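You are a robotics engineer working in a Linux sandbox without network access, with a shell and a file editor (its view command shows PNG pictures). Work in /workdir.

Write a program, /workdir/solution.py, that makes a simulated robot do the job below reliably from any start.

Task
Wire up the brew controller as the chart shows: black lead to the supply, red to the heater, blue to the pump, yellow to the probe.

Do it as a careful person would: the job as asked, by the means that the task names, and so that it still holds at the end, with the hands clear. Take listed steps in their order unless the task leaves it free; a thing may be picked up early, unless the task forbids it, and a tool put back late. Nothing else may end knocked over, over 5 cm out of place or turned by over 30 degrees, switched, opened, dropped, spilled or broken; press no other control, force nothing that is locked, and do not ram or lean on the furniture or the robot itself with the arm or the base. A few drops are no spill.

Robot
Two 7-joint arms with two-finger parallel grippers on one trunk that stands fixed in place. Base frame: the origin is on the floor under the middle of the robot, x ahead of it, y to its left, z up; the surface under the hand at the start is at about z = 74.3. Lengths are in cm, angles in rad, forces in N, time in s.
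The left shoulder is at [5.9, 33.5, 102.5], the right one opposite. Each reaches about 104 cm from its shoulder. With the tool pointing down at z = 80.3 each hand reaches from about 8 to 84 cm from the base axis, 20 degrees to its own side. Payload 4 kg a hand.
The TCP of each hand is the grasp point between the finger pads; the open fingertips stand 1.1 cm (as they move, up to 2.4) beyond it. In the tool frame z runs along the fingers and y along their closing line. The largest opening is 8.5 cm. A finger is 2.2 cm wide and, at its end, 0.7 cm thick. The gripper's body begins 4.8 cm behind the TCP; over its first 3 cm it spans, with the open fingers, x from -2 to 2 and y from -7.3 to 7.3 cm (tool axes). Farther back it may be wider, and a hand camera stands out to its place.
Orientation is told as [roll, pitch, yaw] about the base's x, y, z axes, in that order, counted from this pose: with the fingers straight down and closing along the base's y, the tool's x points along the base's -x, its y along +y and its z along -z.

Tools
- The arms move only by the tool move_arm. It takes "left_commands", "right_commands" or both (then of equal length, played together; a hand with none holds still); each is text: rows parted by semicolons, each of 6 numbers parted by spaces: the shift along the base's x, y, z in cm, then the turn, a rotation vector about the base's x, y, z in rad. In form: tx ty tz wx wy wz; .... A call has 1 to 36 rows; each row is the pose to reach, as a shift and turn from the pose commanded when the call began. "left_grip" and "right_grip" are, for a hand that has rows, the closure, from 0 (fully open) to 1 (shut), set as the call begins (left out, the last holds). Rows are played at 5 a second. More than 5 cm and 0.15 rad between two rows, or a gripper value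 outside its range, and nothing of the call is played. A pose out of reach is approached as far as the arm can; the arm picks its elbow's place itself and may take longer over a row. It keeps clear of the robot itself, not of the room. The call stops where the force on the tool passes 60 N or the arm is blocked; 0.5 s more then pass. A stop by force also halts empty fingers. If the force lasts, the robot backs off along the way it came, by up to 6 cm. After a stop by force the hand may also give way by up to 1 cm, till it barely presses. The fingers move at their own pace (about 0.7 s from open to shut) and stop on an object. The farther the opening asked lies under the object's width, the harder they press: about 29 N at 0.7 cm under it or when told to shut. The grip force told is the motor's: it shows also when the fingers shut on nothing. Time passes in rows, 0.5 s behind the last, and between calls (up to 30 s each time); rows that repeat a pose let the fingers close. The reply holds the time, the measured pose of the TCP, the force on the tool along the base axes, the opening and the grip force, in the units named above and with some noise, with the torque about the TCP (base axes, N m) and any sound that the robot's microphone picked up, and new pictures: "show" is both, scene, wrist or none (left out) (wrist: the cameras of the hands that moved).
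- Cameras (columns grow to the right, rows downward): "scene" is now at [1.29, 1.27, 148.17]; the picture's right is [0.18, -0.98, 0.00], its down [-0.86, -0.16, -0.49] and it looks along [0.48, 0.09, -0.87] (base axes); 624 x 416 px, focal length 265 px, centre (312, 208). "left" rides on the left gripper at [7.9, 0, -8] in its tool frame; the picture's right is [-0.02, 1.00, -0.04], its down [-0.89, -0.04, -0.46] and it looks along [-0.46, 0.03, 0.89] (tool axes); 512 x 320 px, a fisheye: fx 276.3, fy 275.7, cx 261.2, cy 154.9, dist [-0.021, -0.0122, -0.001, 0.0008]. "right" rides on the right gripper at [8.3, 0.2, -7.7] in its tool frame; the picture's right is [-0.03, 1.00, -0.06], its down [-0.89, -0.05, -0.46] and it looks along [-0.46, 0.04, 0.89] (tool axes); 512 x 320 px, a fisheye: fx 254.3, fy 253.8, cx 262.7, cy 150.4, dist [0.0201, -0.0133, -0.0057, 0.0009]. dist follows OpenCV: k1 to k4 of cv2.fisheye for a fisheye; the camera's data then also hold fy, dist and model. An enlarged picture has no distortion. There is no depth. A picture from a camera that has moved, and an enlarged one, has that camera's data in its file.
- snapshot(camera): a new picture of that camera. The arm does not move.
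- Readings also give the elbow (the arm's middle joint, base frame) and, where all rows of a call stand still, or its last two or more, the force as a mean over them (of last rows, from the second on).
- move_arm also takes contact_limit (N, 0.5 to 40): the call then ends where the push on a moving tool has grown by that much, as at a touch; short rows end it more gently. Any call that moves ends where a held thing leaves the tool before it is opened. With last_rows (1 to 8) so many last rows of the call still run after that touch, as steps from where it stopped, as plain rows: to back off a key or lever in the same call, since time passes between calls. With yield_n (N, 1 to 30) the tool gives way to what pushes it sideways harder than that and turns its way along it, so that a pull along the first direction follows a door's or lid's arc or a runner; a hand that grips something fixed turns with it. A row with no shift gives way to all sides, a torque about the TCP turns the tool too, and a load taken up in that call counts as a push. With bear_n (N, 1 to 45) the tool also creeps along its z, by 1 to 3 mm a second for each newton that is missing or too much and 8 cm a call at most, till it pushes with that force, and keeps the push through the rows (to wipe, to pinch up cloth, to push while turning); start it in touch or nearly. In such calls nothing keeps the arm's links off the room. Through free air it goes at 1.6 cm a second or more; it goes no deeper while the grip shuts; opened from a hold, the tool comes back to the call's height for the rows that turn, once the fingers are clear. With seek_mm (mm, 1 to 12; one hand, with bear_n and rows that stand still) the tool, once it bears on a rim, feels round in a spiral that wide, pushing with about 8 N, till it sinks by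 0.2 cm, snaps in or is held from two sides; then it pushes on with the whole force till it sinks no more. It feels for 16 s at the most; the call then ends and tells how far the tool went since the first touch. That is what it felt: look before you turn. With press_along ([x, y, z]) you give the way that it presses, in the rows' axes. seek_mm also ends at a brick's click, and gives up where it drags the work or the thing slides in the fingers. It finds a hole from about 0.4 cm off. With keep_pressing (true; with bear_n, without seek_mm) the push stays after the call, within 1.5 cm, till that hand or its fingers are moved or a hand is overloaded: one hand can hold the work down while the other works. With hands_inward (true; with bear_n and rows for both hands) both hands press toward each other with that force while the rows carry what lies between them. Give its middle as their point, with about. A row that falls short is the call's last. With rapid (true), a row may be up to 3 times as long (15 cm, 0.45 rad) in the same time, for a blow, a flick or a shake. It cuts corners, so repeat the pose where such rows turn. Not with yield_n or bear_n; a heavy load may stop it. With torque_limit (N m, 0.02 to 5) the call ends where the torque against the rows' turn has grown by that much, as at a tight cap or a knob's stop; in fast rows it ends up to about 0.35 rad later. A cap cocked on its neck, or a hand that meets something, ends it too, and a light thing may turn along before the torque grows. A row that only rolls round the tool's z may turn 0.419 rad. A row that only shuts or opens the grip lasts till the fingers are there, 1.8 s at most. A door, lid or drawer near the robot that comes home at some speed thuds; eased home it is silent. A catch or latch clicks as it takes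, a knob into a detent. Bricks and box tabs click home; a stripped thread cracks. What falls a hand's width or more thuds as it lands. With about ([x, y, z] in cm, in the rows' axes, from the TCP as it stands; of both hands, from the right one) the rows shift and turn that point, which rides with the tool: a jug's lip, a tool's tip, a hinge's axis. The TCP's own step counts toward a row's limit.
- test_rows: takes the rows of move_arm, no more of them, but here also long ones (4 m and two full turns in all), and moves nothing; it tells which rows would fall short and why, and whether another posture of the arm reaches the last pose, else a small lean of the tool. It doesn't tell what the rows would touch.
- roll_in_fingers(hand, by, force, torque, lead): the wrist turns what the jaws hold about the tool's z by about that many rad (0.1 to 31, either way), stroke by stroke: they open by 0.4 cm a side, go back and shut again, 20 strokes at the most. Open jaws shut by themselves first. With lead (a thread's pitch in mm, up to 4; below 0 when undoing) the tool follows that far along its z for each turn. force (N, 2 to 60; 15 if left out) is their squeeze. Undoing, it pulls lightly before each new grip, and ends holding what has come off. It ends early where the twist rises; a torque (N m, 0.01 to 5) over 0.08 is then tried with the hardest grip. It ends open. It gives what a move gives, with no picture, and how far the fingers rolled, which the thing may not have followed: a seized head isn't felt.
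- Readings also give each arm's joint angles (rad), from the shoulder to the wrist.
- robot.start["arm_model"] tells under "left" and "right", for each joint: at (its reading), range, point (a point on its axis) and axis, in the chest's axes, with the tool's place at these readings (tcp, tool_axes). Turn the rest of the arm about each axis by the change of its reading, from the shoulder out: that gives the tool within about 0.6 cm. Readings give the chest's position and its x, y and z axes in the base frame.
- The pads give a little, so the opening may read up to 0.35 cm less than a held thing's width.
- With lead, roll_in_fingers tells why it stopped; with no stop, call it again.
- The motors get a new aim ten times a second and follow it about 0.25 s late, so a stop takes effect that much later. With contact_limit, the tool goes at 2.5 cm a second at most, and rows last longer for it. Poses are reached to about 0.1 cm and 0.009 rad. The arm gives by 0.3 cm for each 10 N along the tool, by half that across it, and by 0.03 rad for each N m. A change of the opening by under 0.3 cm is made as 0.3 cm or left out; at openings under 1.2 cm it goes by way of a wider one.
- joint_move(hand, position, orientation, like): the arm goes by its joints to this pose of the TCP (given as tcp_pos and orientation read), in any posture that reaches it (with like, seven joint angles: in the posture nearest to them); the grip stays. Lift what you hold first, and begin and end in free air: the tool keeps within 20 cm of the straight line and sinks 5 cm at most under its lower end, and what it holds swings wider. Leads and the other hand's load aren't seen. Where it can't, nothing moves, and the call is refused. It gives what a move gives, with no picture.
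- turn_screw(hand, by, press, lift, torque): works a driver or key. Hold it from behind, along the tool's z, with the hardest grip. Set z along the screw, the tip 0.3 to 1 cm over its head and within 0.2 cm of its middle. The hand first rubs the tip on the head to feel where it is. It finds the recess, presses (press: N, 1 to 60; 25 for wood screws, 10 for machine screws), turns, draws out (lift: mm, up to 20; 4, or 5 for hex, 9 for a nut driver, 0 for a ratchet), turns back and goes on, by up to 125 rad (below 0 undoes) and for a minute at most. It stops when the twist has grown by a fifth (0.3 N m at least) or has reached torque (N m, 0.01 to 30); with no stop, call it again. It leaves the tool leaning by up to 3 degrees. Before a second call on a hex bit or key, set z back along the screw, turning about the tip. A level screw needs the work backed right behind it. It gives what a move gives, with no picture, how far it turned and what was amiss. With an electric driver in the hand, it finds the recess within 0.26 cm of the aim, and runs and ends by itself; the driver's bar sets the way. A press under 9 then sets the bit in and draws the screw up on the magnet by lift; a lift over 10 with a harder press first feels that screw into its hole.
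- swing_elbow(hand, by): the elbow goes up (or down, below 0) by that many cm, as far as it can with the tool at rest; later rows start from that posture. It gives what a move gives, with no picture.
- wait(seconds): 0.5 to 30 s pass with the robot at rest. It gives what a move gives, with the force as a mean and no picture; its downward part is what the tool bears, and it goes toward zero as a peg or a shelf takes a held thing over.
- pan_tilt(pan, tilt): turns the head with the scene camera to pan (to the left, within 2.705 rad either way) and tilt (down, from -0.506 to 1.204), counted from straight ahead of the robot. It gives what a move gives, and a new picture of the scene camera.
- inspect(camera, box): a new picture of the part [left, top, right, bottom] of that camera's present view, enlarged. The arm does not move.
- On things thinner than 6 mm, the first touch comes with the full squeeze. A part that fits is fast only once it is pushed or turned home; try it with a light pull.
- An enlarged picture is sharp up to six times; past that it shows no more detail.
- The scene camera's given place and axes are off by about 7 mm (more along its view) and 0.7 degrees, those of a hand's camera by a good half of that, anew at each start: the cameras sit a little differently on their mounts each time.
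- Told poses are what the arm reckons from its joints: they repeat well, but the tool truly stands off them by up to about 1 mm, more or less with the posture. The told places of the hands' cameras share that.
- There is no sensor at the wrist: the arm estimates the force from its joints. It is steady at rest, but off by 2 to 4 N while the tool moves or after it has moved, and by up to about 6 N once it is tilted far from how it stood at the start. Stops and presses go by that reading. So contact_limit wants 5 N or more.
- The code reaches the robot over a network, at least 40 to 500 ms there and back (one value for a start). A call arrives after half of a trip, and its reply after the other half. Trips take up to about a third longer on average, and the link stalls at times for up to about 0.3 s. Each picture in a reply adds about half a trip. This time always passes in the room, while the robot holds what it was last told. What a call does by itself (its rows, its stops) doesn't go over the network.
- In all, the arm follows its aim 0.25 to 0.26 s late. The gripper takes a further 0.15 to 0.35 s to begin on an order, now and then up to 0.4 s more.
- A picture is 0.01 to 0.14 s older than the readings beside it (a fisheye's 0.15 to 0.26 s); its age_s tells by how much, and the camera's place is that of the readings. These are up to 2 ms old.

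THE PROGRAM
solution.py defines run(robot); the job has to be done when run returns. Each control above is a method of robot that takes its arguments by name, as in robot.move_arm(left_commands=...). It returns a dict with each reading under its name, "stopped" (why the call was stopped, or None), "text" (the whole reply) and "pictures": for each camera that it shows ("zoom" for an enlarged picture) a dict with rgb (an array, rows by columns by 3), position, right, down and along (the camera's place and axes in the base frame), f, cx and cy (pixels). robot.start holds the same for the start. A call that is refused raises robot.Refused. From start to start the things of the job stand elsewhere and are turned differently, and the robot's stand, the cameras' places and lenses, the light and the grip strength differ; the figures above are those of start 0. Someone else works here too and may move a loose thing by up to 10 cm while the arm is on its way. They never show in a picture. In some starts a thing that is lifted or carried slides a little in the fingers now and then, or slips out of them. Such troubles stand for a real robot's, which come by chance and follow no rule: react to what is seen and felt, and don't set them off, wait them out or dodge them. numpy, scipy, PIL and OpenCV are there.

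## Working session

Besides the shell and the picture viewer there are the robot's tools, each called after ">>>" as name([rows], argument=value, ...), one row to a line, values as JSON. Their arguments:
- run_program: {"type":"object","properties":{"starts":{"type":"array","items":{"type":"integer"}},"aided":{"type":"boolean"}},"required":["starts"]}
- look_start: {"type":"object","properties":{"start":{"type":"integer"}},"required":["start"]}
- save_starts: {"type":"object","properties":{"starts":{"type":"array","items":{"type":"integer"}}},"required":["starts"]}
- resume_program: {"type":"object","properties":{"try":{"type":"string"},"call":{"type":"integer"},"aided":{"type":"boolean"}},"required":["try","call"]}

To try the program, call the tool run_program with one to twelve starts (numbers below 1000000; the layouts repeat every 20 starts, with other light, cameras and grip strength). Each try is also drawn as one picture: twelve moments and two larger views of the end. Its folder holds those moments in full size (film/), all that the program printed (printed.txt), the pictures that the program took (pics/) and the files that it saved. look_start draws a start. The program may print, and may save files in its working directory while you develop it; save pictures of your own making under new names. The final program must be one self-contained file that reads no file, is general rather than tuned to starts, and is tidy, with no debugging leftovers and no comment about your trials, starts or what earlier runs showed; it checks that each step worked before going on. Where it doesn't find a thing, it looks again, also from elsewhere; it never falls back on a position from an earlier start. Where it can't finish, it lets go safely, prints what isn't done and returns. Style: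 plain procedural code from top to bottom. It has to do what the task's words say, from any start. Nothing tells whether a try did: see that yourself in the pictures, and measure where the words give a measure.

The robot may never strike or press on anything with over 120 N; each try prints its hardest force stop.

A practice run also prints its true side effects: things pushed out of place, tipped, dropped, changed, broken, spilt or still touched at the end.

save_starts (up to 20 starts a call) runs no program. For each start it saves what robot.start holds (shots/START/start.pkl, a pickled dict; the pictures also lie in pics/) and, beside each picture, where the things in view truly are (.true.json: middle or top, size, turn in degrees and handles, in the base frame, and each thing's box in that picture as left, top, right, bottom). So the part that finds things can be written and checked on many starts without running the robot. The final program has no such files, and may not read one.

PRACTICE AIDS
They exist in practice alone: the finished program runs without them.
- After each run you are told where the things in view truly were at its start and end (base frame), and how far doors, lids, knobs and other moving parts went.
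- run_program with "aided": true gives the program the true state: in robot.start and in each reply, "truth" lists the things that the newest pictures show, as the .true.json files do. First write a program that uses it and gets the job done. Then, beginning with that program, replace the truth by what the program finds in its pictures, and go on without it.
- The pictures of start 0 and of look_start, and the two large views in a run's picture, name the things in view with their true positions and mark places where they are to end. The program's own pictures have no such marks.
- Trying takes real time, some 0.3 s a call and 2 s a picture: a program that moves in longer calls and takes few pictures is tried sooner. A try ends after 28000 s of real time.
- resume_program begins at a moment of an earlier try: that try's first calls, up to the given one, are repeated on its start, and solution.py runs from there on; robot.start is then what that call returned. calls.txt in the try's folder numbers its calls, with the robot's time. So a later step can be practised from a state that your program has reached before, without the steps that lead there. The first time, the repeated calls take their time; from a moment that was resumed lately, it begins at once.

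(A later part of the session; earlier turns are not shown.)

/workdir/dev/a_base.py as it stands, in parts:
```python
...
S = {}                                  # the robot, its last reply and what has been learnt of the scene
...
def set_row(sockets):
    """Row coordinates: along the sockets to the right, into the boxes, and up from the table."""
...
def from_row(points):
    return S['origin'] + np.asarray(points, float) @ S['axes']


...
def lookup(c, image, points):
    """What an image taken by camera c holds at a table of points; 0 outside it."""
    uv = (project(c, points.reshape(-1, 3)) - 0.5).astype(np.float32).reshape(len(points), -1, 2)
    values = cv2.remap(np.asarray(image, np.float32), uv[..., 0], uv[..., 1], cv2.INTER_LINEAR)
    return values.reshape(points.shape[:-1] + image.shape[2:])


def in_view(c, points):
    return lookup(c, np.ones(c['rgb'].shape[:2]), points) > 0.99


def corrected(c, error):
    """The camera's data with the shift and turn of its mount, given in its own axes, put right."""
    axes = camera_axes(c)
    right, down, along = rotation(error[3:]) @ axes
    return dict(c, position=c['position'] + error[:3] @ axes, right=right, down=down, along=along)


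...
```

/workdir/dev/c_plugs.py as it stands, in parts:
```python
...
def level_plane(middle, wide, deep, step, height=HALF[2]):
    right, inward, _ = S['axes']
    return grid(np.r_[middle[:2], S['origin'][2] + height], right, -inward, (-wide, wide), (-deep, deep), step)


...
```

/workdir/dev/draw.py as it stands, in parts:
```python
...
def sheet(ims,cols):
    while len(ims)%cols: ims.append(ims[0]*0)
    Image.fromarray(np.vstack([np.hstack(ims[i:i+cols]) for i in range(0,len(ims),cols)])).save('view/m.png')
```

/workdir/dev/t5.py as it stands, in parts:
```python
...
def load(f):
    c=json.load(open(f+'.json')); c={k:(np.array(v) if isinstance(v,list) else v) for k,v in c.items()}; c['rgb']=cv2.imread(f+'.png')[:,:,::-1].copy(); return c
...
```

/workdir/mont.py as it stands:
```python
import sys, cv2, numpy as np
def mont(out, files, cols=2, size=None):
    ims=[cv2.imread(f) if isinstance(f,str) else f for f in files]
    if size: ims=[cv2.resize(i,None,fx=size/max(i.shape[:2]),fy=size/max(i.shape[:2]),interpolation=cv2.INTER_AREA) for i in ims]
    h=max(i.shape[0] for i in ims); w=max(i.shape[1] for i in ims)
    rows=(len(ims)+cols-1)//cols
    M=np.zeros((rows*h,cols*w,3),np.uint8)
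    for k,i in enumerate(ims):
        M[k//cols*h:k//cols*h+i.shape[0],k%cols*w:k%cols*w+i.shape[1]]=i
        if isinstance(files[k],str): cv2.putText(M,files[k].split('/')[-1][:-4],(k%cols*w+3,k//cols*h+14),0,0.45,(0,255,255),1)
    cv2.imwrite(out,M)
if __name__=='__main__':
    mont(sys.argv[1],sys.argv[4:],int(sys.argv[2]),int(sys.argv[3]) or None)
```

```bash
cd /workdir && cat dev/c_plugs.py
```

```text
# ---------------------------------------------------------------- plugs in pictures

def table_colour(c, points):
    seen = in_view(c, points)
    pixels = lookup(c, c['rgb'], points)[seen] if seen.any() else c['rgb'].reshape(-1, 3)
    return np.median(pixels, 0)


def tints(c, table):
    """For each lead a picture that runs from 0 on the table to 1 on that lead's colour."""
    own = np.log(cv2.GaussianBlur(c['rgb'].astype(np.float32), (0, 0), 0.8) + 8)
    r, g, b = np.moveaxis(own - np.log(table + 8).astype(np.float32), 2, 0)
    cool, warm_table = own[..., 2] - own[..., 0], float(np.log((table[0] + 8) / (table[2] + 8)))
    red = ramp(r - g, 0.12, 0.36)
    grey = ramp(-cool, 0.7 * warm_table + 0.15, 0.4 * warm_table + 0.08) * ramp(cool, 0.35, 0.15) * (1 - red)
    return {'black': ramp(np.minimum(b - r, 0.3) - r, 0.5, 0.9) * grey,
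            'red': red,
            'blue': ramp(cool, 0.05, 0.35),
            'yellow': ramp(g - b, 0.12, 0.36) * ramp(g, -0.7, -0.4) * (1 - red)}


def plug_axes(poses):
    return Rotation.from_euler('ZYX', poses[..., 3:6]).as_matrix()


def body_edges():
    """Points along the twelve edges of a plug's body, each with its edge's side and direction."""
    found = []
    for axis in range(3):
        along = np.roll([1, 0, 0], axis)
        for side in (np.roll([0, a, b], axis) for a in (-1, 1) for b in (-1, 1)):
            for t in (-0.85, -0.51, -0.17, 0.17, 0.51, 0.85) if axis == 0 else (-0.95, -0.7, 0.7, 0.95):
                found.append((side, along, (side + t * along) * (HALF - ROUND)))
    return [np.array(column, float) for column in zip(*found)]


EDGE_SIDE, EDGE_ALONG, EDGE_POINT = body_edges()


def plug_score(poses, views, band):
    """Near 1 where the tint fills a plug's outline, ends within band of it and runs on as a cord."""
    R, total = plug_axes(poses), 0
    tail = np.array([[-2.0, 0, 0], [-2.4, 0, 0], [-2.8, 0, 0]])
    for c, tint in views:
        def at(local):
            return lookup(c, tint, poses[:, None, :3] + local @ R.transpose(0, 2, 1))

        eye = np.einsum('nji,nj->ni', R, c['position'] - poses[:, :3])
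        rays = eye[:, None] - EDGE_POINT
        rays /= np.linalg.norm(rays, axis=2, keepdims=True)
        out = np.cross(EDGE_ALONG, rays)
        size = np.linalg.norm(out, axis=2)
        out *= (np.sign((out * EDGE_SIDE).sum(2)) / (size + 1e-9))[..., None]
        weight = size * ((rays * EDGE_SIDE > 0).sum(2) == 1) * np.where(EDGE_ALONG[:, 0], 1, 0.7)
        edge = at(EDGE_POINT + out * (ROUND - band)) - at(EDGE_POINT + out * (ROUND + band))
        flank = np.cross([1, 0, 0], eye)[:, None]
        flank *= 0.65 / np.linalg.norm(flank, axis=2, keepdims=True)
        cord = at(tail) - 0.5 * (at(tail + flank) + at(tail - flank)) - 0.4 * at(-1.15 * tail)
        total = total + 0.75 * (edge * weight).sum(1) / weight.sum(1) + 0.25 * cord.mean(1)
    return total / len(views)


def distinct(plugs):
    kept = []
    for plug in sorted(plugs, key=lambda plug: -plug['score']):
        if all(np.linalg.norm((plug['pose'] - other['pose'])[:3]) > 1.4 for other in kept):
            kept.append(plug)
    return kept


def find_plugs(c, tint, plane, colour):
    """The plugs of one colour that lie on a level plane, the surest first."""
    step = np.linalg.norm(plane[0, 1] - plane[0, 0])
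    k = int(0.6 / step)
    disc = np.hypot(*np.mgrid[-k:k + 1, -k:k + 1]) * step <= 0.6
    filled = cv2.filter2D(lookup(c, tint, plane), -1, (disc / disc.sum()).astype(np.float32))
    blob = cv2.GaussianBlur(filled, (0, 0), 0.4 / step) - 0.7 * cv2.GaussianBlur(filled, (0, 0), 1.8 / step)
    peaks = (blob == ndi.maximum_filter(blob, int(1.2 / step))) & (filled > 0.55) & (blob > 0.15)
    peaks &= ~hidden(c, plane) & ndi.minimum_filter(in_view(c, plane), int(3 / step))
    span = np.linspace(-0.7, 0.7, 5)
    offsets = np.array([[x, y, 0, yaw, 0, 0] for x in span for y in span for yaw in np.arange(24) * np.pi / 12])
    found = []
    for point in plane[peaks][np.argsort(-blob[peaks])[:10]]:
        poses = offsets + np.r_[point, 0, 0, 0]
        score = plug_score(poses, [(c, tint)], 0.35)
        if score.max() > 0.35:
            pose = climb(lambda poses: plug_score(poses, [(c, tint)], 0.2), poses[score.argmax()],
                         [0.2, 0.2, 0, 0.15, 0, 0], 5, 96)
            found.append({'colour': colour, 'pose': pose, 'score': plug_score(pose[None], [(c, tint)], 0.28)[0]})
    return distinct([plug for plug in found if plug['score'] > 0.5])


def hidden(c, points):
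    """Where the camera's line of sight to points on the table meets a box, a plugged plug or no table."""
    q, eye = to_row(points), to_row(c['position'])
    out = q[..., 1] < -21
    blocks = [b for b in S['blocks'] if b[4] < 13] + [S['blocks'][-1] - [0, 0, 0, 0, 30]]
    for e in to_row(S['sockets'])[list(S['seated']), 0]:
        blocks.append([e - 1.3, e + 1.3, -4.2, 0, SOCKET_HEIGHT + 1, SOCKET_HEIGHT - 1])
    for b in blocks:
        for height in np.linspace(b[5] if len(b) > 5 else 0.8, b[4] - 0.3, 7):
            p = q + (eye - q) * ((height - q[..., 2]) / (eye[2] - q[..., 2]))[..., None]
            out |= (p[..., 0] > b[0]) & (p[..., 0] < b[1]) & (p[..., 1] > b[2]) & (p[..., 1] < b[3])
    return out


def level_plane(middle, wide, deep, step, height=HALF[2]):
    right, inward, _ = S['axes']
    return grid(np.r_[middle[:2], S['origin'][2] + height], right, -inward, (-wide, wide), (-deep, deep), step)


def look_round():
    """All loose plugs that the head sees; also keeps its pictures of the leads."""
    for hand in SIDE:
        park(hand)
    plugs, S['overview'] = [], []
    planes = [level_plane(from_row([e, 5, 0]), 26, 28, 0.2) for e in (0, -46, 46)]
    for plane in planes:
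        c = zoom('scene', plane[[0, -1]][:, [0, -1]])
        if not S['overview']:
            table = table_colour(c, level_plane(from_row([0, -10, 0]), 24, 7, 0.5))
        maps = tints(c, table)
        S['overview'].append((c, maps, plane))
        for colour in LEADS:
            plugs += find_plugs(c, maps[colour], plane, colour)
    keep('round', [c for c, _, _ in S['overview']])  #dev
    return distinct(plugs)


def look_close(hand, point, wide=7.0):
    """The plugs that the hand's camera sees round a point on the table, and its picture of each lead."""
    plane = level_plane(point, wide, wide, 0.15)
    c = zoom(hand, plane[[0, -1]][:, [0, -1]])
    maps = tints(c, table_colour(c, np.where(hidden(c, plane)[..., None], c['position'] + 9 * UP, plane)))
    keep('close', (hand, c, point, here(hand), S.get('truth')))  #dev
    return distinct([plug for colour in LEADS for plug in find_plugs(c, maps[colour], plane, colour)]), c, maps
```

```bash
cd /workdir && cat dev/d_act.py; cat dev/x3.py
```

```text
# ---------------------------------------------------------------- planning a grasp

def front_of(pose):
    return pose[:3] + HALF[0] * plug_axes(pose)[:, 0]


def in_hand(grasp):
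    """The tool's axes and the TCP, in the axes of the plug that it holds and from that plug's front."""
    tilt, facing = grasp['tilt'], grasp['facing']
    x, z = np.array([np.cos(tilt), 0, np.sin(tilt)]), np.array([np.sin(tilt), 0, -np.cos(tilt)])
    past = (HALF[2] - 0.2 - 1.1 * abs(np.sin(tilt)) - 1.5 * abs(np.sin(grasp['roll']))) / np.cos(tilt)
    return np.c_[facing * x, [0, -facing, 0], z], [-grasp['back'], 0, 0] - (TIP - past) * z


def holding(hand, held, front, yaw, pitch=0.0, roll=0.0):
    """The state that puts a held plug's front there and turns it so, or None."""
    R = plug_axes(np.array([0, 0, 0, yaw, pitch, roll]))
    return state(hand, front + R @ held[1], R @ held[0])


def over_plug(hand, grasp, pose):
    return holding(hand, in_hand(grasp), front_of(pose), pose[3], pose[4], grasp['roll'])


def at_socket(hand, held, k, gap, roll, rise=0.0):
    inward = S['axes'][1]
    return holding(hand, held, S['sockets'][k] - gap * inward + rise * UP, heading(inward), 0.0, roll)


def loaded(held):
    """The hull of the shut gripper with the plug in it."""
    plug = np.array([[1.4, 0, 0], [0, 0.8, 0], [0, -0.8, 0], [-4, 0, 0]])
    return np.vstack([hull(1.6), (plug - held[1]) @ held[0]])


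def grasps():
    """Ways to take a plug, by its body or (only to lay it elsewhere) by its tail, the best first."""
    found = []
    for back, opening, cost in ((1.8, 2.8, 0), (1.8, 2.2, 1.0), (4.1, 1.6, 2.0)):
        for facing in (1, -1):
            for tilt in (0.2, 0.35, 0.5, 0.65, 0.8, 0.0, -0.25):
                for roll in (0, 0.15, -0.15, 0.28, -0.28):
                    found.append({'back': back, 'opening': opening, 'facing': facing, 'tilt': tilt, 'roll': roll,
                                  'fit': back < 2 and 0.1 < tilt < 0.55,
                                  'cost': cost + 3 * abs(tilt - 0.2) + 6 * abs(roll) + 0.5 * (facing < 0)})
    return sorted(found, key=lambda grasp: grasp['cost'])


GRASPS = grasps()


def fingers_free(grasp, plug, plugs):
    """Whether both fingertips come down beside the plug without meeting another one."""
    across = grasp['opening'] / 2 + np.array([0, 0.35, 0.7])
    tips = np.array([[HALF[0] - grasp['back'] + x, s * y, 0] for x in np.linspace(-1.2, 1.1, 6)
                     for y in across for s in (-1, 1)])
    tips = plug['pose'][:3] + tips @ plug_axes(plug['pose']).T
    for other in plugs:
        if other is not plug:
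            x, y, _ = ((tips - other['pose'][:3]) @ plug_axes(other['pose'])).T
            if np.any((np.abs(x) < HALF[0] + 0.1) & (np.abs(y) < HALF[1] + 0.1)
                      | (np.abs(x) < 2.6) & (np.abs(y) < 0.4)):
                return False
    return True


def takes(plug, plugs, hands):
    """Yields each hand, grasp and state with which the plug can be taken, the best first."""
    for grasp in GRASPS:
        if not fingers_free(grasp, plug, plugs):
            continue
        for hand in hands:
            x = over_plug(hand, grasp, plug['pose'])
            if x is not None and passable(hand, [shifted(x, 9 * UP), x], hull(grasp['opening']), 0.35):
                yield hand, grasp, x


def carry_way(hand, held, start, goal):
    """States that bring the held plug low round the boxes' ends to the goal, or None."""
    if goal is None:
        return None
    body, first = loaded(held), shifted(start, 3.0 * UP)
    a, b = to_row(first[:3]), to_row(goal[:3])
    side = np.sign(a[0])
    routes = [[]] if a[1] < -6 else []
    for out, front in ((31, -9), (35, -11), (33, -14)):
        corner = np.array([a[0] if abs(a[0]) < out and a[1] < -1 else side * out, front, a[2] + 1])
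        routes += [[corner], [np.array([side * max(out + 2, abs(a[0])), a[1] - 1, a[2]]), corner]]
    for route in routes:
        last = route[-1] if route else a
        high = np.r_[last[:2] + (b - last)[:2] * min(1, 7 / np.linalg.norm((b - last)[:2])), max(b[2], last[2])]
        places = from_row(np.array([a] + route + [high, b]))
        run = np.r_[0, np.cumsum(np.linalg.norm(np.diff(places, axis=0), axis=1))]
        for begin in run[:-1]:                    # the plug turns from this point of the way on
            parts = ramp(run, begin, run[-1] + 1e-6)
            way = [np.r_[p, (first + (goal - first) * part)[3:]] for p, part in zip(places, parts)]
            if passable(hand, [start] + way, body, 0.2):
                return way
    return None


def way_to_socket(hand, held, start, k):
    """The way to the front of socket k and the plug's roll there, or None."""
    for roll in (0, 0.2 * -SIDE[hand], 0.4 * -SIDE[hand]):
        last = [at_socket(hand, held, k, gap, roll, rise) for gap, rise in ((7, 4), (3, 3.5), (2.3, 0), (0, 0))]
        if passable(hand, last, hull(2.6), 0.0) and state(hand, last[-1][:3] + 2.5 * S['axes'][1], tool_axes(last[-1])) is not None:
            way = carry_way(hand, held, start, last[0])
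            if way:
                return way, roll
    return None


def clutter(points):
    """How much of any lead the head last saw at these points on the table."""
    return np.max([lookup(c, sum(maps.values()), points) for c, maps, _ in S['overview']], axis=0)


def way_to_table(hand, held, start, sockets):
    """The way to a bare spot from which some hand can bring the plug to one of the sockets, or None."""
    yaw, begin = heading(S['axes'][1]), to_row(start[:3])
    spots = []
    for e in np.arange(-38, 38.1, 1.5):
        for n in (-7.5, -9, -10.5, -12):
            patch = from_row(grid([e, n, 0.3], [1, 0, 0], [0, 1, 0], (-2.5, 2.5), (-4.5, 1.5), 0.25))
            far = np.hypot(e - begin[0], n - begin[1])
            tether = [abs(e - to_row(S['sockets'][k])[0]) for k in S['seated'] if S['seated'][k] == S['lead']]
            if far > 7 and max(tether, default=0) < 30:
                spots.append((30 * clutter(patch).mean() + 0.03 * far + 0.1 * abs(n + 9), e, n))
    for _, e, n in sorted(spots):
        front = from_row([e, n, HALF[2]])
        goal = holding(hand, held, front + 7 * UP, yaw)
        if goal is None or holding(hand, held, front, yaw) is None:
            continue
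        usual = in_hand(GRASPS[0])
        if any(holding(other, usual, front + 3 * S['axes'][1], yaw) is not None
               and at_socket(other, usual, k, -2.5, 0.2 * -SIDE[other]) is not None for other in SIDE for k in sockets):
            way = carry_way(hand, held, start, goal)
            if way:
                return way, holding(hand, held, front, yaw)
    return None


def choose(colour, plugs, hands, sockets):
    """The best next step for a lead: a plug, a hand, a grasp and a socket (None to lay it elsewhere)."""
    plans = []
    own = [plug for plug in plugs if plug['colour'] == colour][:3]
    options = [list(takes(plug, plugs, hands)) for plug in own]
    for plug, ways in zip(own, options):
        doubt = 8 * max(0, 0.8 - plug['score']) + sum(
            3 for place in S['failed'] if np.linalg.norm(place - plug['pose'][:3]) < 2)
        order = sorted(sockets, key=lambda k: np.linalg.norm(S['sockets'][k] - plug['pose'][:3]))
        if len(sockets) > 1 and sum(map(bool, options)) < 2:
            order.reverse()                       # the longer way draws the other plug out into the open
        for rank, k in enumerate(order):
            for hand, grasp, x in [way for way in ways if way[1]['fit']][:14]:
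                found = way_to_socket(hand, in_hand(grasp), x, k)
                if found:
                    cost = doubt + grasp['cost'] + rank + 2 * abs(found[1]) + 0.01 * np.linalg.norm(to_wrist(hand, x[:3], tool_axes(x)))
                    plans.append((cost, plug, hand, grasp, k))
                    break
        for hand, grasp, x in ways[:1]:
            plans.append((doubt + grasp['cost'] + 4, plug, hand, grasp, None))
    return min(plans, key=lambda plan: plan[0])[1:] if plans else None


# ---------------------------------------------------------------- handling a plug

def approach(colour, plugs, sockets):
    """Brings a hand over a plug that it has just seen from two sides; gives the plan for it, or None."""
    hands, before = list(SIDE), None
    for _ in range(5):
        plan = choose(colour, plugs, hands, sockets)
        if plan is None:
            return None
        plug, hand, grasp, k = plan
        log('  plan', colour, to_row(plug['pose'][:3]), round(wrap(plug['pose'][3] - heading(S['axes'][1])), 2), round(plug['score'], 2), hand, {k: round(v, 2) for k, v in grasp.items()}, k)  #dev
        over = shifted(over_plug(hand, grasp, plug['pose']), 9 * UP)
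        if plug.get('sure') and np.abs(over - here(hand))[[3, 4, 5]].max() < 0.3:
            return plan
        aside = [shifted(over, 4 * UP + side * 6 * tool_axes(over)[:, 1]) for side in (1, -1, 0.5, -0.5)]
        aside = sorted((x for x in aside if passable(hand, [x, over], hull(3.0), 1.0)),
                       key=lambda x: np.linalg.norm(to_wrist(hand, x[:3], tool_axes(x))))
        hands = [hand]
        if not travel(hand, aside[0] if aside and before is None else over, opening=4.5):
            S['failed'].append(plug['pose'][:3])
            return None
        seen, c, maps = look_close(hand, plug['pose'][:3], 7.0)
        same = [other for other in seen if other['colour'] == colour
                and np.linalg.norm((other['pose'] - plug['pose'])[:2]) < 2.5]
        log('  seen', [(p['colour'], to_row(p['pose'][:3]), round(p['score'], 2)) for p in seen])  #dev
        if not same:
            S['failed'].append(plug['pose'][:3])
            return None
        plug = min(same, key=lambda other: np.linalg.norm((other['pose'] - plug['pose'])[:2]))
        views = [(c, maps[colour])]
        plug['pose'] = climb(lambda poses: plug_score(poses, views, 0.1), plug['pose'], [0.1, 0.1, 0, 0.06, 0, 0])
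        if before is not None:
            both = views + [before]
            pose = climb(lambda poses: plug_score(poses, both, 0.25), plug['pose'], [0.2, 0.2, 0.6, 0.05, 0.15, 0.1], 8, 240)
            pose = climb(lambda poses: plug_score(poses, both, 0.1), pose, [0.06, 0.06, 0.2, 0.03, 0.08, 0.08], 8, 240)
            scores = [plug_score(pose[None], [view], 0.25)[0] for view in both]
            log('  stereo', to_row(pose[:3]), pose[4:], 'flat', to_row(plug['pose'][:3]), np.array(scores), truth_of(colour, plug['pose']))  #dev
            plug['sure'] = min(scores) > 0.45
            if plug['sure'] and (pose[2] - plug['pose'][2] > 0.4):
                plug['pose'] = pose
        before = views[0]
        plug['score'] = 1.0
        plugs = [plug] + [other for other in seen if other is not plug and other['colour'] != colour] + [
            dict(other, colour=None) for other in seen if other is not plug and other['colour'] == colour]
        sockets = sockets if k is None else [k]
    return None


def truth_of(colour, pose):  #dev
    ts = [t for t in S.get('truth') or [] if t['name'] == colour + ' plug']  #dev
    if not ts: return ''  #dev
    t = min(ts, key=lambda t: np.linalg.norm(np.array(t['centre']) - pose[:3]))  #dev
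    d = (pose[:3] - t['centre']) @ plug_axes(pose) - [-0.075 if colour == 'yellow' else 0.125, 0, 0]  #dev
    return f"err {d} yaw {wrap(2 * (pose[3] - np.radians(t['yaw'] - 90))) / 2:.2f} tilt {t['tilt']}"  #dev


def take(plug, hand, grasp):
    """Goes down beside the plug till the fingertips touch, and shuts; gives how it is held, or None."""
    pose = plug['pose']
    x = over_plug(hand, grasp, pose)
    move(hand, shifted(x, 5 * UP), opening=grasp['opening'], hold=3)
    move(hand, shifted(x, 2.0 * UP), step=1.0, hold=0, contact_limit=8)
    touched = not move(hand, shifted(x, -0.65 * UP), step=0.15, hold=1, contact_limit=6)
    above = here(hand)[2] - x[2]
    log('  touch', touched, round(above, 2), reading(hand, 'wrist_force'))  #dev
    if above > 0.7:
        move(hand, shifted(here(hand), 5 * UP))
        return None
    lying = pose[2] - S['origin'][2] < HALF[2] + 0.3
    rest = above + 0.2 if touched and lying else 0.0
    move(hand, shifted(x, rest * UP))
    width = grip(hand, 0.0)
    log('  width', width, reading(hand, 'wrist_force'))  #dev
    if not (1.3 < width < 1.8 if grasp['back'] < 2 else 0.15 < width < 1.3):
        grip(hand, grasp['opening'])
        move(hand, shifted(here(hand), 5 * UP))
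        return None
    axes, place = in_hand(grasp)
    if lying and rest > 0.3:                      # it was a cord that stopped the fingers
        place = place + rest * UP
    return axes, place


def look_in_hand(hand, held):
    p, R = tool_pose(hand)
    front = p - R @ held[0].T @ held[1]
    c = zoom(hand, front + np.array([[a, b, 0] for a in (-3.5, 2.2) for b in (-2.5, 2.5)]) @ held[0] @ R.T)
    keep('hand', (hand, c, held, here(hand), S['lead'], S.get('truth'), S['reply'][hand + '_opening']))  #dev
    return c


def push_home(hand, held, k, roll, pin):
    """Pushes the pin into socket k, feeling round it where it meets the front; tells whether it went home."""
    right, inward, _ = S['axes']
    start = pin + 0.6
    home = at_socket(hand, held, k, 0, roll)
    move(hand, at_socket(hand, held, k, 3, roll, 3.5), at_socket(hand, held, k, 2.6, roll), step=1.5, hold=0, contact_limit=10)
    for a, b in ((0, 0), (0, 1), (0, -1), (1, 0), (-1, 0), (1, 1), (-1, 1), (1, -1), (-1, -1), (0, 2), (0, -2), (0, 3), (0, -3)):
        x = shifted(home, 0.3 * (a * right + b * UP) - start * inward)
        move(hand, x, step=0.7)
        if np.linalg.norm((here(hand) - x)[:3]) > 0.05:
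            move(hand, x)
        base, aim, gap, seated = reading(hand, 'wrist_force'), start, start, False
        while aim > -2.8:
            by = 1.0 if aim == start else 0.45
            reply = nudge(hand, by * inward, rows=3)
            aim, last, gap = aim - by, gap, (home - here(hand))[:3] @ inward
            force = (base - reading(hand, 'wrist_force')) @ inward
            log('   push', (a, b), round(aim, 2), round(gap, 2), round(force, 1), S['axes'] @ (reading(hand, 'wrist_force') - base), S['axes'] @ (here(hand) - x)[:3], reply.get('heard'))  #dev
            seated = 'snap' in str(reply.get('heard'))
            if seated or reply['stopped'] or (force > 9 and last - gap < 0.06 and gap > pin - 0.35):
                break
        if seated:
            reply = nudge(hand, 0.3 * inward, rows=2)
            aim, gap = aim - 0.3, (home - here(hand))[:3] @ inward
            log('   home', round(aim, 2), round(gap, 2), S['axes'] @ (reading(hand, 'wrist_force') - base))  #dev
            nudge(hand, (aim - gap) * inward, rows=2)
            return True
        nudge(hand, (aim - start) * inward, rows=4)
    return False


def let_go(hand):
    grip(hand, 2.7)
    x = here(hand)
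    move(hand, shifted(x, 2 * UP - 0.2 * S['axes'][1]), shifted(x, 8 * UP - 1.5 * S['axes'][1]), step=1.5, hold=0)


def lay_down(hand, held, sockets):
    found = way_to_table(hand, held, here(hand), sockets)
    log('  lay', None if found is None else to_row(found[1][:3]))  #dev
    if found and move(hand, *found[0], step=2, contact_limit=15):
        move(hand, shifted(found[1], 0.1 * UP), step=0.8, contact_limit=7)
    else:
        x = here(hand)
        move(hand, np.r_[x[:2], S['origin'][2] + TIP + 0.3, x[3:]], step=0.8, contact_limit=7)
    let_go(hand)


def open_sockets(colour):
    return [k for k, label in enumerate(S['labels']) if label == LEADS[colour] and k not in S['seated']]


def wire(colour):
    S['lead'], S['failed'] = colour, []
    for _ in range(7):
        sockets = open_sockets(colour)
        if not sockets:
            return
        plugs = look_round()
        log(colour, sockets, [(p['colour'], to_row(p['pose'][:3])[:2], round(p['score'], 2)) for p in plugs if p['colour'] == colour], S['reply']['time_s'])  #dev
        plan = approach(colour, plugs, sockets)
        if plan is None:
            continue
        plug, hand, grasp, k = plan
        held = take(plug, hand, grasp)
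        if held is None:
            S['failed'].append(plug['pose'][:3])
            continue
        found = None if k is None else way_to_socket(hand, held, here(hand), k)
        if found:
            look_in_hand(hand, held)
            if move(hand, *found[0], step=2, contact_limit=15):
                look_in_hand(hand, held)
                if push_home(hand, held, k, found[1], 1.4 if colour == 'yellow' else 0.95):
                    S['seated'][k] = colour
                    let_go(hand)
                    continue
                move(hand, shifted(here(hand), 3 * UP - 6 * S['axes'][1]), step=1.5)
        lay_down(hand, held, sockets)


def run(robot):
    S.update(robot=robot, start=robot.start, reply=robot.start, seated={})
    clear_view()
    if not survey():
        print('Not done: the sockets were not found, so no lead is plugged in.')
        return
    for colour in LEADS:
        wire(colour)
    look_round()  #dev
    for hand in SIDE:
        park(hand)
    for colour, name in LEADS.items():
        if open_sockets(colour):
            print(f'Not done: the {colour} lead does not join the controller and the {name.lower()}.')

def setup(robot):
    sv=pickle.load(open('/workdir/runs/014_start0/000_survey.pkl','rb')); set_row(sv[3])
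    S.update(robot=robot,reply=robot.start,start=pickle.load(open('/workdir/shots/0/start.pkl','rb')),errors=sv[4],seated={},lead='black')
def film(hand,way,n,box=((-10,45),(-26,16))):
    path=[]; x=here(hand)
    for g in way: path+=line(x,g,1.0,0.07); x=g
    pts=from_row([[a,b,c] for a in box[0] for b in box[1] for c in (0,10)])
    for part in np.array_split(np.array(path),n):
        move(hand,*part[1::2],part[-1],step=3,spin=0.15); zoom('left',pts)
        log('P',[(to_row(np.array(t['centre'])),t['yaw'],t['tilt']) for t in S['truth'] if t['name']=='black plug'])
def run(robot):
    setup(robot); hand='right'; right,inward,_=S['axes']
    o=aimed('left',from_row([16,-6,0]),rotation(0.75*cross(unit(right+0.75*inward),UP))@rotation(UP*2.6)@DOWN,58); log('P',o)
    move('left',o)
    g=[g for g in GRASPS if g['facing']==-1][0]; held=in_hand(g)
    way,roll=way_to_socket(hand,held,here(hand),3); log('P',[np.r_[to_row(x[:3]),x[5]] for x in way])
    film(hand,way+[at_socket(hand, held, 3, 3, 0, 3.5), at_socket(hand, held, 3, 2.6, 0)],9)
```

>>> resume_program(try="runs/014_start0", call=43, aided=true)

```text
start 0: the program ran to its end; ended at 137 s after 19 calls; force stops 0; side effects: wl black b is still touched; picture: runs/020_start0/film.png
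truly, at the start (base frame, cm): black lead middle [74.0, -19.9, 74.6]; black plug middle [60.2, -20.9, 75.1], turned -69.0 degrees; black plug middle [62.5, -24.0, 75.1], turned -93.0 degrees; red lead middle [39.8, 42.9, 74.6]; red plug middle [49.9, 52.9, 75.1], turned -49.0 degrees; red plug middle [50.4, 48.3, 75.1], turned -43.0 degrees; blue lead middle [52.6, 31.1, 74.6]; blue plug middle [43.3, 26.8, 75.1], turned -96.0 degrees; blue plug middle [45.8, 21.2, 75.1], turned -99.0 degrees; yellow lead middle [63.3, -40.9, 74.6]; yellow plug middle [73.9, -30.5, 75.1], turned -58.0 degrees; yellow plug middle [75.6, -38.3, 75.1], turned -54.0 degrees
truly, at the end (base frame, cm): black lead middle [44.6, -0.4, 69.4]; black plug middle [42.7, -1.0, 50.2], turned 31.0 degrees; black plug middle [55.5, 8.4, 78.9], turned 103.0 degrees; red lead middle [39.8, 42.9, 74.6]; red plug middle [49.9, 52.9, 75.1], turned -49.0 degrees; red plug middle [50.4, 48.3, 75.1], turned -43.0 degrees; blue lead middle [52.6, 31.1, 74.6]; blue plug middle [43.3, 26.8, 75.1], turned -96.0 degrees; blue plug middle [45.8, 21.2, 75.1], turned -99.0 degrees; yellow lead middle [63.3, -40.9, 74.6]; yellow plug middle [73.9, -30.5, 75.1], turned -58.0 degrees; yellow plug middle [75.6, -38.3, 75.1], turned -54.0 degrees; wiring chart middle [88.2, 13.6, 99.7], turned -77.0 degrees
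```

```bash
cd /workdir && python3 mont.py view/m.png 3 520 $(ls runs/020_start0/pics/*zoom*.png | tail -9); grep '^P' runs/020_start0/log.txt | cut -c1-400
```

```text
P [ 41.74   8.06 115.62  -0.48  -0.58   2.6 ]
P [array([30.71, -4.39,  5.86,  3.08]), array([30.71, -9.  ,  6.86,  3.5 ]), array([23.71, -9.05, 10.79,  4.21]), array([-2.55, -9.23, 10.79,  6.52])]
P [(array([27.02, -6.75,  0.83]), -66.0, 90), (array([30.65, -8.33,  4.53]), -77.0, 88)]
P [(array([26.86, -7.84,  0.83]), -56.0, 90), (array([27.22, -9.37,  6.73]), -50.0, 83)]
P [(array([ 25.59, -13.19,   0.93]), -61.0, 90), (array([22.29, -9.32,  8.73]), -22.0, 78)]
P [(array([ 23.42, -17.1 ,   1.03]), 20.0, 98), (array([16.66, -9.22,  8.63]), 6.0, 77)]
P [(array([ 21.64, -22.43,  -1.77]), 115.0, 60), (array([11.06, -9.01,  8.73]), 35.0, 79)]
P [(array([ 11.72, -22.64, -23.37]), 43.0, 8), (array([ 6.06, -8.85,  8.63]), 61.0, 82)]
P [(array([  8.77, -21.63, -24.37]), 57.0, 4), (array([ 1.04, -8.78,  8.73]), 86.0, 87)]
P [(array([  5.85, -20.52, -24.57]), 53.0, 7), (array([-2.51, -7.73,  8.63]), 103.0, 90)]
P [(array([  2.9 , -18.68, -23.87]), 30.0, 13), (array([-2.53, -4.34,  4.63]), 103.0, 89)]
```

View /workdir/view/m.png

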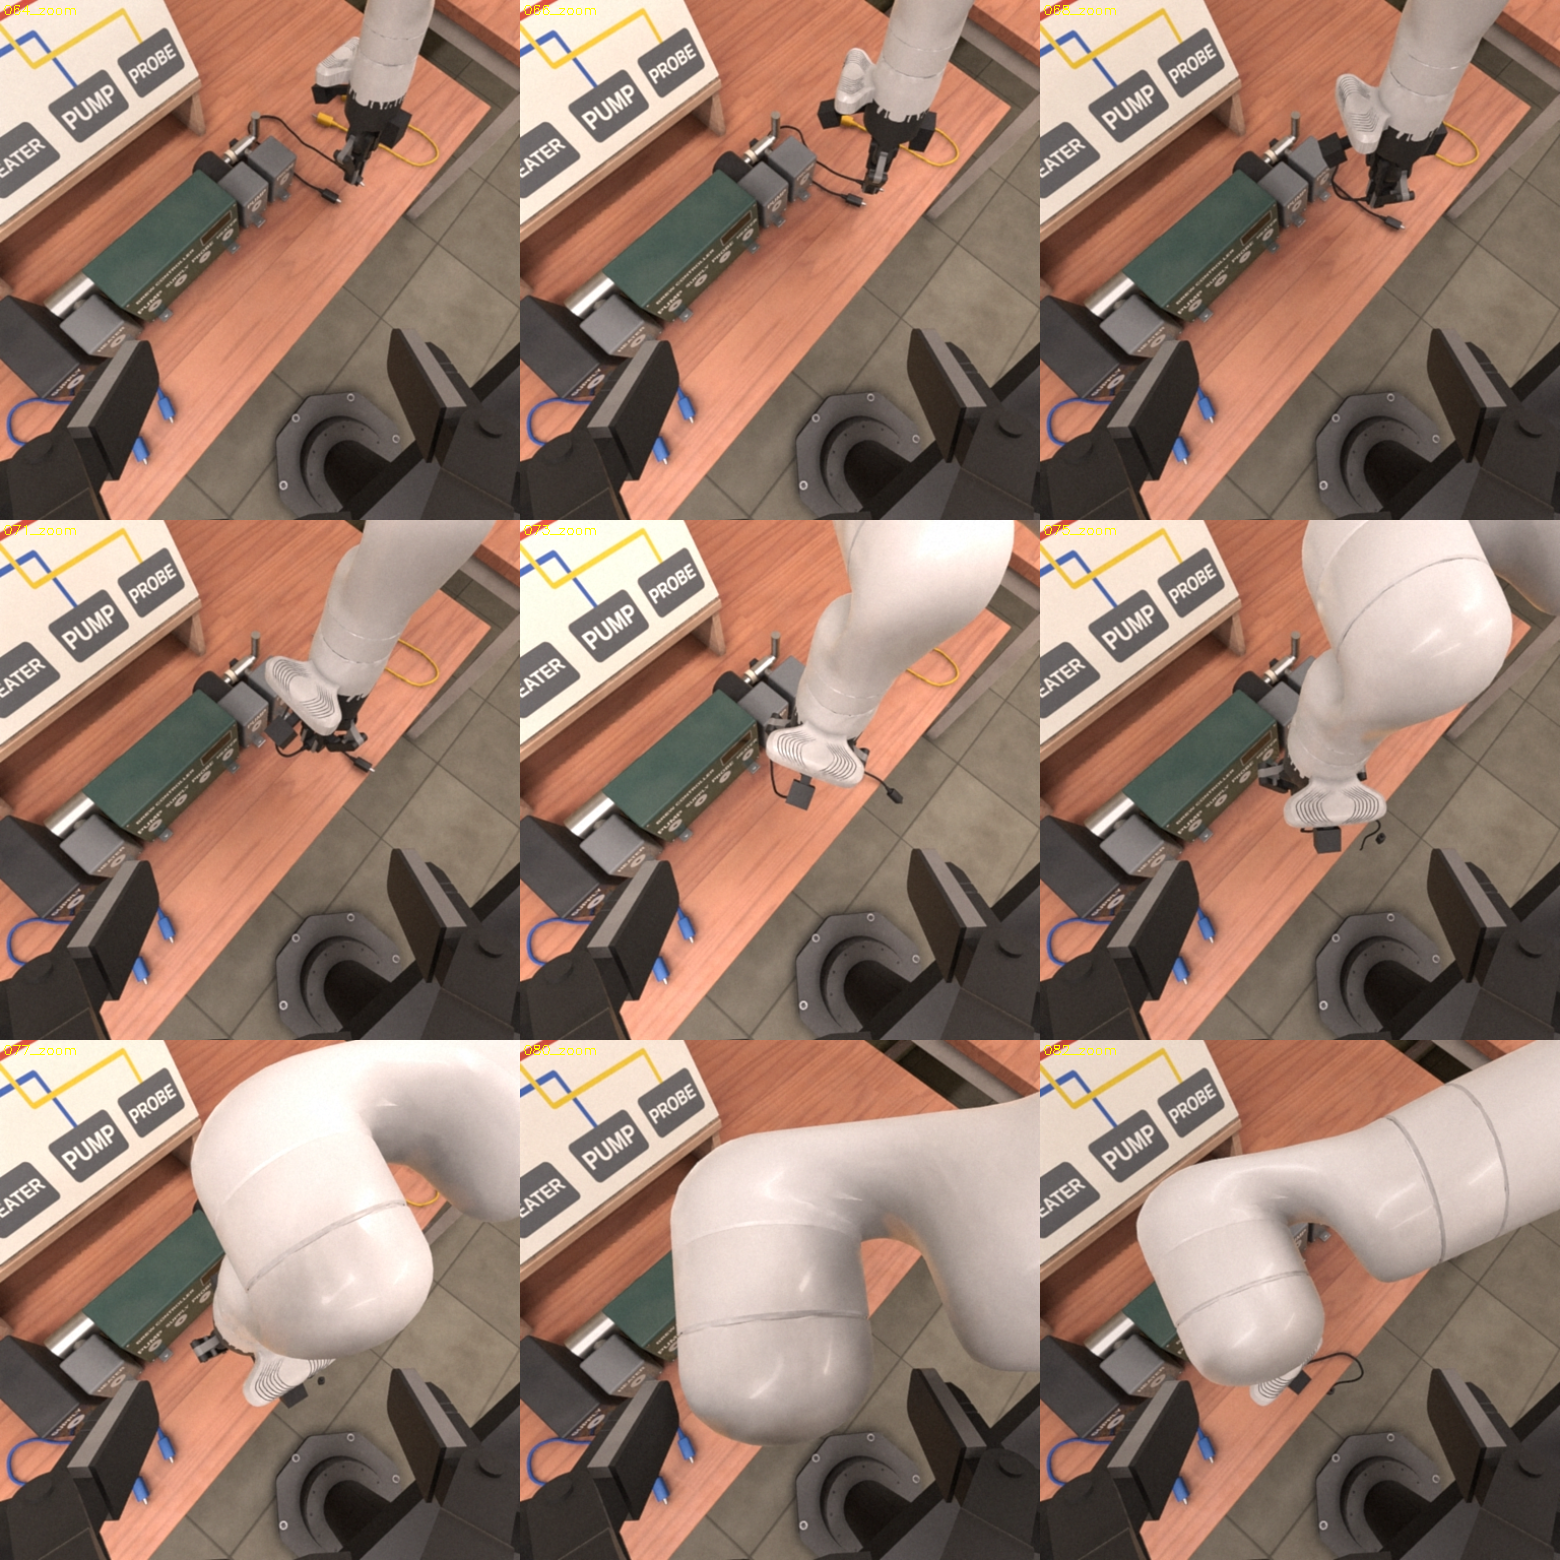

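```bash
cd /workdir && cat dev/t12.py; cat dev/rounds.py; cat dev/draw.py; python3 -c "
import pickle
d=pickle.load(open('data/3.pkl','rb')); print(type(d), d.keys() if hasattr(d,'keys') else len(d))"; python3 -c "import mujoco" ; python3 -c "import numba"; which gcc g++ cc; nproc
```

```text
import time
class Fake: pass
for L in range(20):
    D=pickle.load(open(f'data/{L}.pkl','rb')); t0=time.time()
    S.update(seated={},failed=[]); set_row(D['sock']); plugs=[]
    cs=[corrected(c,D['cal']['scene']) for c in D['tiles']]
    tb=table_colour(cs[1],level_plane(from_row([0,-10,0]),24,7,0.5))
    for c,e in zip(cs,(-43,0,43)):
        maps=tints(c,tb)
        for col in LEADS: plugs+=find_plugs(c,maps[col],level_plane(from_row([e,5,0]),26,28,0.2),col)
    plugs=distinct(plugs); out=[]; t1=time.time()
    for col,ks in zip(LEADS,([0,3],[1,5],[2,6],[4,7])):
        p=choose(col,plugs,list(SIDE),ks); sc=' '.join(f"{q['score']:.2f}"[1:] for q in plugs if q['colour']==col)
        out.append(f"[{sc}] "+('NONE' if p is None else f"{p[1][0]}{p[3]} b{p[2]['back']} o{p[2]['opening']} f{p[2]['facing']} t{p[2]['tilt']} r{p[2]['roll']}".replace(' b1.8','').replace(' o2.8','').replace(' f1','').replace(' t0.2 ',' ').replace(' r0 ','')).removesuffix(' r0'))
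    print(L,round(t1-t0,1),round(time.time()-t1,1),' | '.join(out))
from PIL import Image
def draw_plug(c,pose,tint=None,size=200,half=3.5):
    R=plug_axes(pose); uv=project(c,pose[:3])[0]; s=c['f']/((pose[:3]-c['position'])@c['along'])*half; k=size/(2*s)
    A=np.array([[k,0,size/2-k*(uv[0]-0.5)-0.5],[0,k,size/2-k*(uv[1]-0.5)-0.5]])
    outs=[]
    for src in ([c['rgb']] if tint is None else [c['rgb'],np.dstack([tint*255]*3).astype(np.uint8)]):
        im=cv2.warpAffine(src,A,(size,size),flags=cv2.INTER_CUBIC)
        P=np.array([[a,b,d] for a in(-1,1) for b in(-1,1) for d in(-1,1)])*HALF
        q=(project(c,pose[:3]+P@R.T)-uv)*k+size/2
        cv2.polylines(im,[cv2.convexHull((q*16).astype(np.int32))],True,(0,255,0),1,cv2.LINE_AA,4)
        q=((project(c,pose[:3]+np.array([[1.425,0,0],[2.4,0,0]])@R.T)-uv)*k+size/2)
        cv2.line(im,tuple((q[0]*16).astype(int)),tuple((q[1]*16).astype(int)),(0,255,255),1,cv2.LINE_AA,4); outs.append(im)
    return np.hstack(outs)
def sheet(ims,cols):
    while len(ims)%cols: ims.append(ims[0]*0)
    Image.fromarray(np.vstack([np.hstack(ims[i:i+cols]) for i in range(0,len(ims),cols)])).save('view/m.png')
import glob
run=sys.argv[1]; sv=pickle.load(open(glob.glob(run+'/*survey.pkl')[0],'rb')); set_row(sv[3]); ims=[]
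fs=sorted(glob.glob(run+'/*round.pkl')); pick=[int(a) for a in sys.argv[2:]] or range(len(fs))
for i in pick:
    cs=pickle.load(open(fs[i],'rb')); P=level_plane(from_row([0,0,0]),56,23,0.2 if len(pick)>4 else 0.15); out=np.zeros(P.shape,np.uint8)
    for c in cs[::-1]:
        ok=in_view(c,P); out[ok]=lookup(c,c['rgb'],P)[ok]
    cv2.putText(out,str(i),(3,16),0,0.6,(255,255,255),2); ims.append(out)
sheet(ims,3 if len(pick)>4 else 2)
from PIL import Image
def draw_plug(c,pose,tint=None,size=200,half=3.5):
    R=plug_axes(pose); uv=project(c,pose[:3])[0]; s=c['f']/((pose[:3]-c['position'])@c['along'])*half; k=size/(2*s)
    A=np.array([[k,0,size/2-k*(uv[0]-0.5)-0.5],[0,k,size/2-k*(uv[1]-0.5)-0.5]])
    outs=[]
    for src in ([c['rgb']] if tint is None else [c['rgb'],np.dstack([tint*255]*3).astype(np.uint8)]):
        im=cv2.warpAffine(src,A,(size,size),flags=cv2.INTER_CUBIC)
        P=np.array([[a,b,d] for a in(-1,1) for b in(-1,1) for d in(-1,1)])*HALF
        q=(project(c,pose[:3]+P@R.T)-uv)*k+size/2
        cv2.polylines(im,[cv2.convexHull((q*16).astype(np.int32))],True,(0,255,0),1,cv2.LINE_AA,4)
        q=((project(c,pose[:3]+np.array([[1.425,0,0],[2.4,0,0]])@R.T)-uv)*k+size/2)
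        cv2.line(im,tuple((q[0]*16).astype(int)),tuple((q[1]*16).astype(int)),(0,255,255),1,cv2.LINE_AA,4); outs.append(im)
    return np.hstack(outs)
def sheet(ims,cols):
    while len(ims)%cols: ims.append(ims[0]*0)
    Image.fromarray(np.vstack([np.hstack(ims[i:i+cols]) for i in range(0,len(ims),cols)])).save('view/m.png')
<class 'dict'> dict_keys(['head', 'truth', 'row', 'rough', 'tiles', 'over', 'close', 'sock', 'cal', 'table'])
2Traceback (most recent call last):
  File "<string>", line 1, in <module>
    import numba
ModuleNotFoundError: No module named 'numba'
which: no gcc in (/usr/local/sbin:/usr/local/bin:/usr/sbin:/usr/bin:/sbin:/bin)
which: no g++ in (/usr/local/sbin:/usr/local/bin:/usr/sbin:/usr/bin:/sbin:/bin)
which: no cc in (/usr/local/sbin:/usr/local/bin:/usr/sbin:/usr/bin:/sbin:/bin)
```

```bash
cd /workdir && python3 -c "import mujoco; print(mujoco.__version__)"; cat > dev/t14.py <<'E'
ims=[]
for L in range(int(sys.argv[1]),int(sys.argv[2])):
    D=pickle.load(open(f'data/{L}.pkl','rb')); S.update(seated={}); set_row(D['sock'])
    cs=[corrected(c,D['cal'].get('scene',np.zeros(6))) for c in D['tiles']]
    P=level_plane(from_row([0,3,0]),64,25,0.16,0.4); out=np.zeros(P.shape,np.uint8)
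    for c in (cs[0],cs[2],cs[1]):
        ok=in_view(c,P); out[ok]=lookup(c,c['rgb'],P)[ok]
    cv2.putText(out,str(L),(3,20),0,0.7,(255,255,255),2); ims.append(out)
sheet(ims,2)
E
cat dev/draw.py dev/t14.py > /tmp/a.py; ./rt /tmp/a.py 0 10; cp view/m.png view/a.png; ./rt /tmp/a.py 10 20; cp view/m.png view/b.png
```

```text
3.10.0
```

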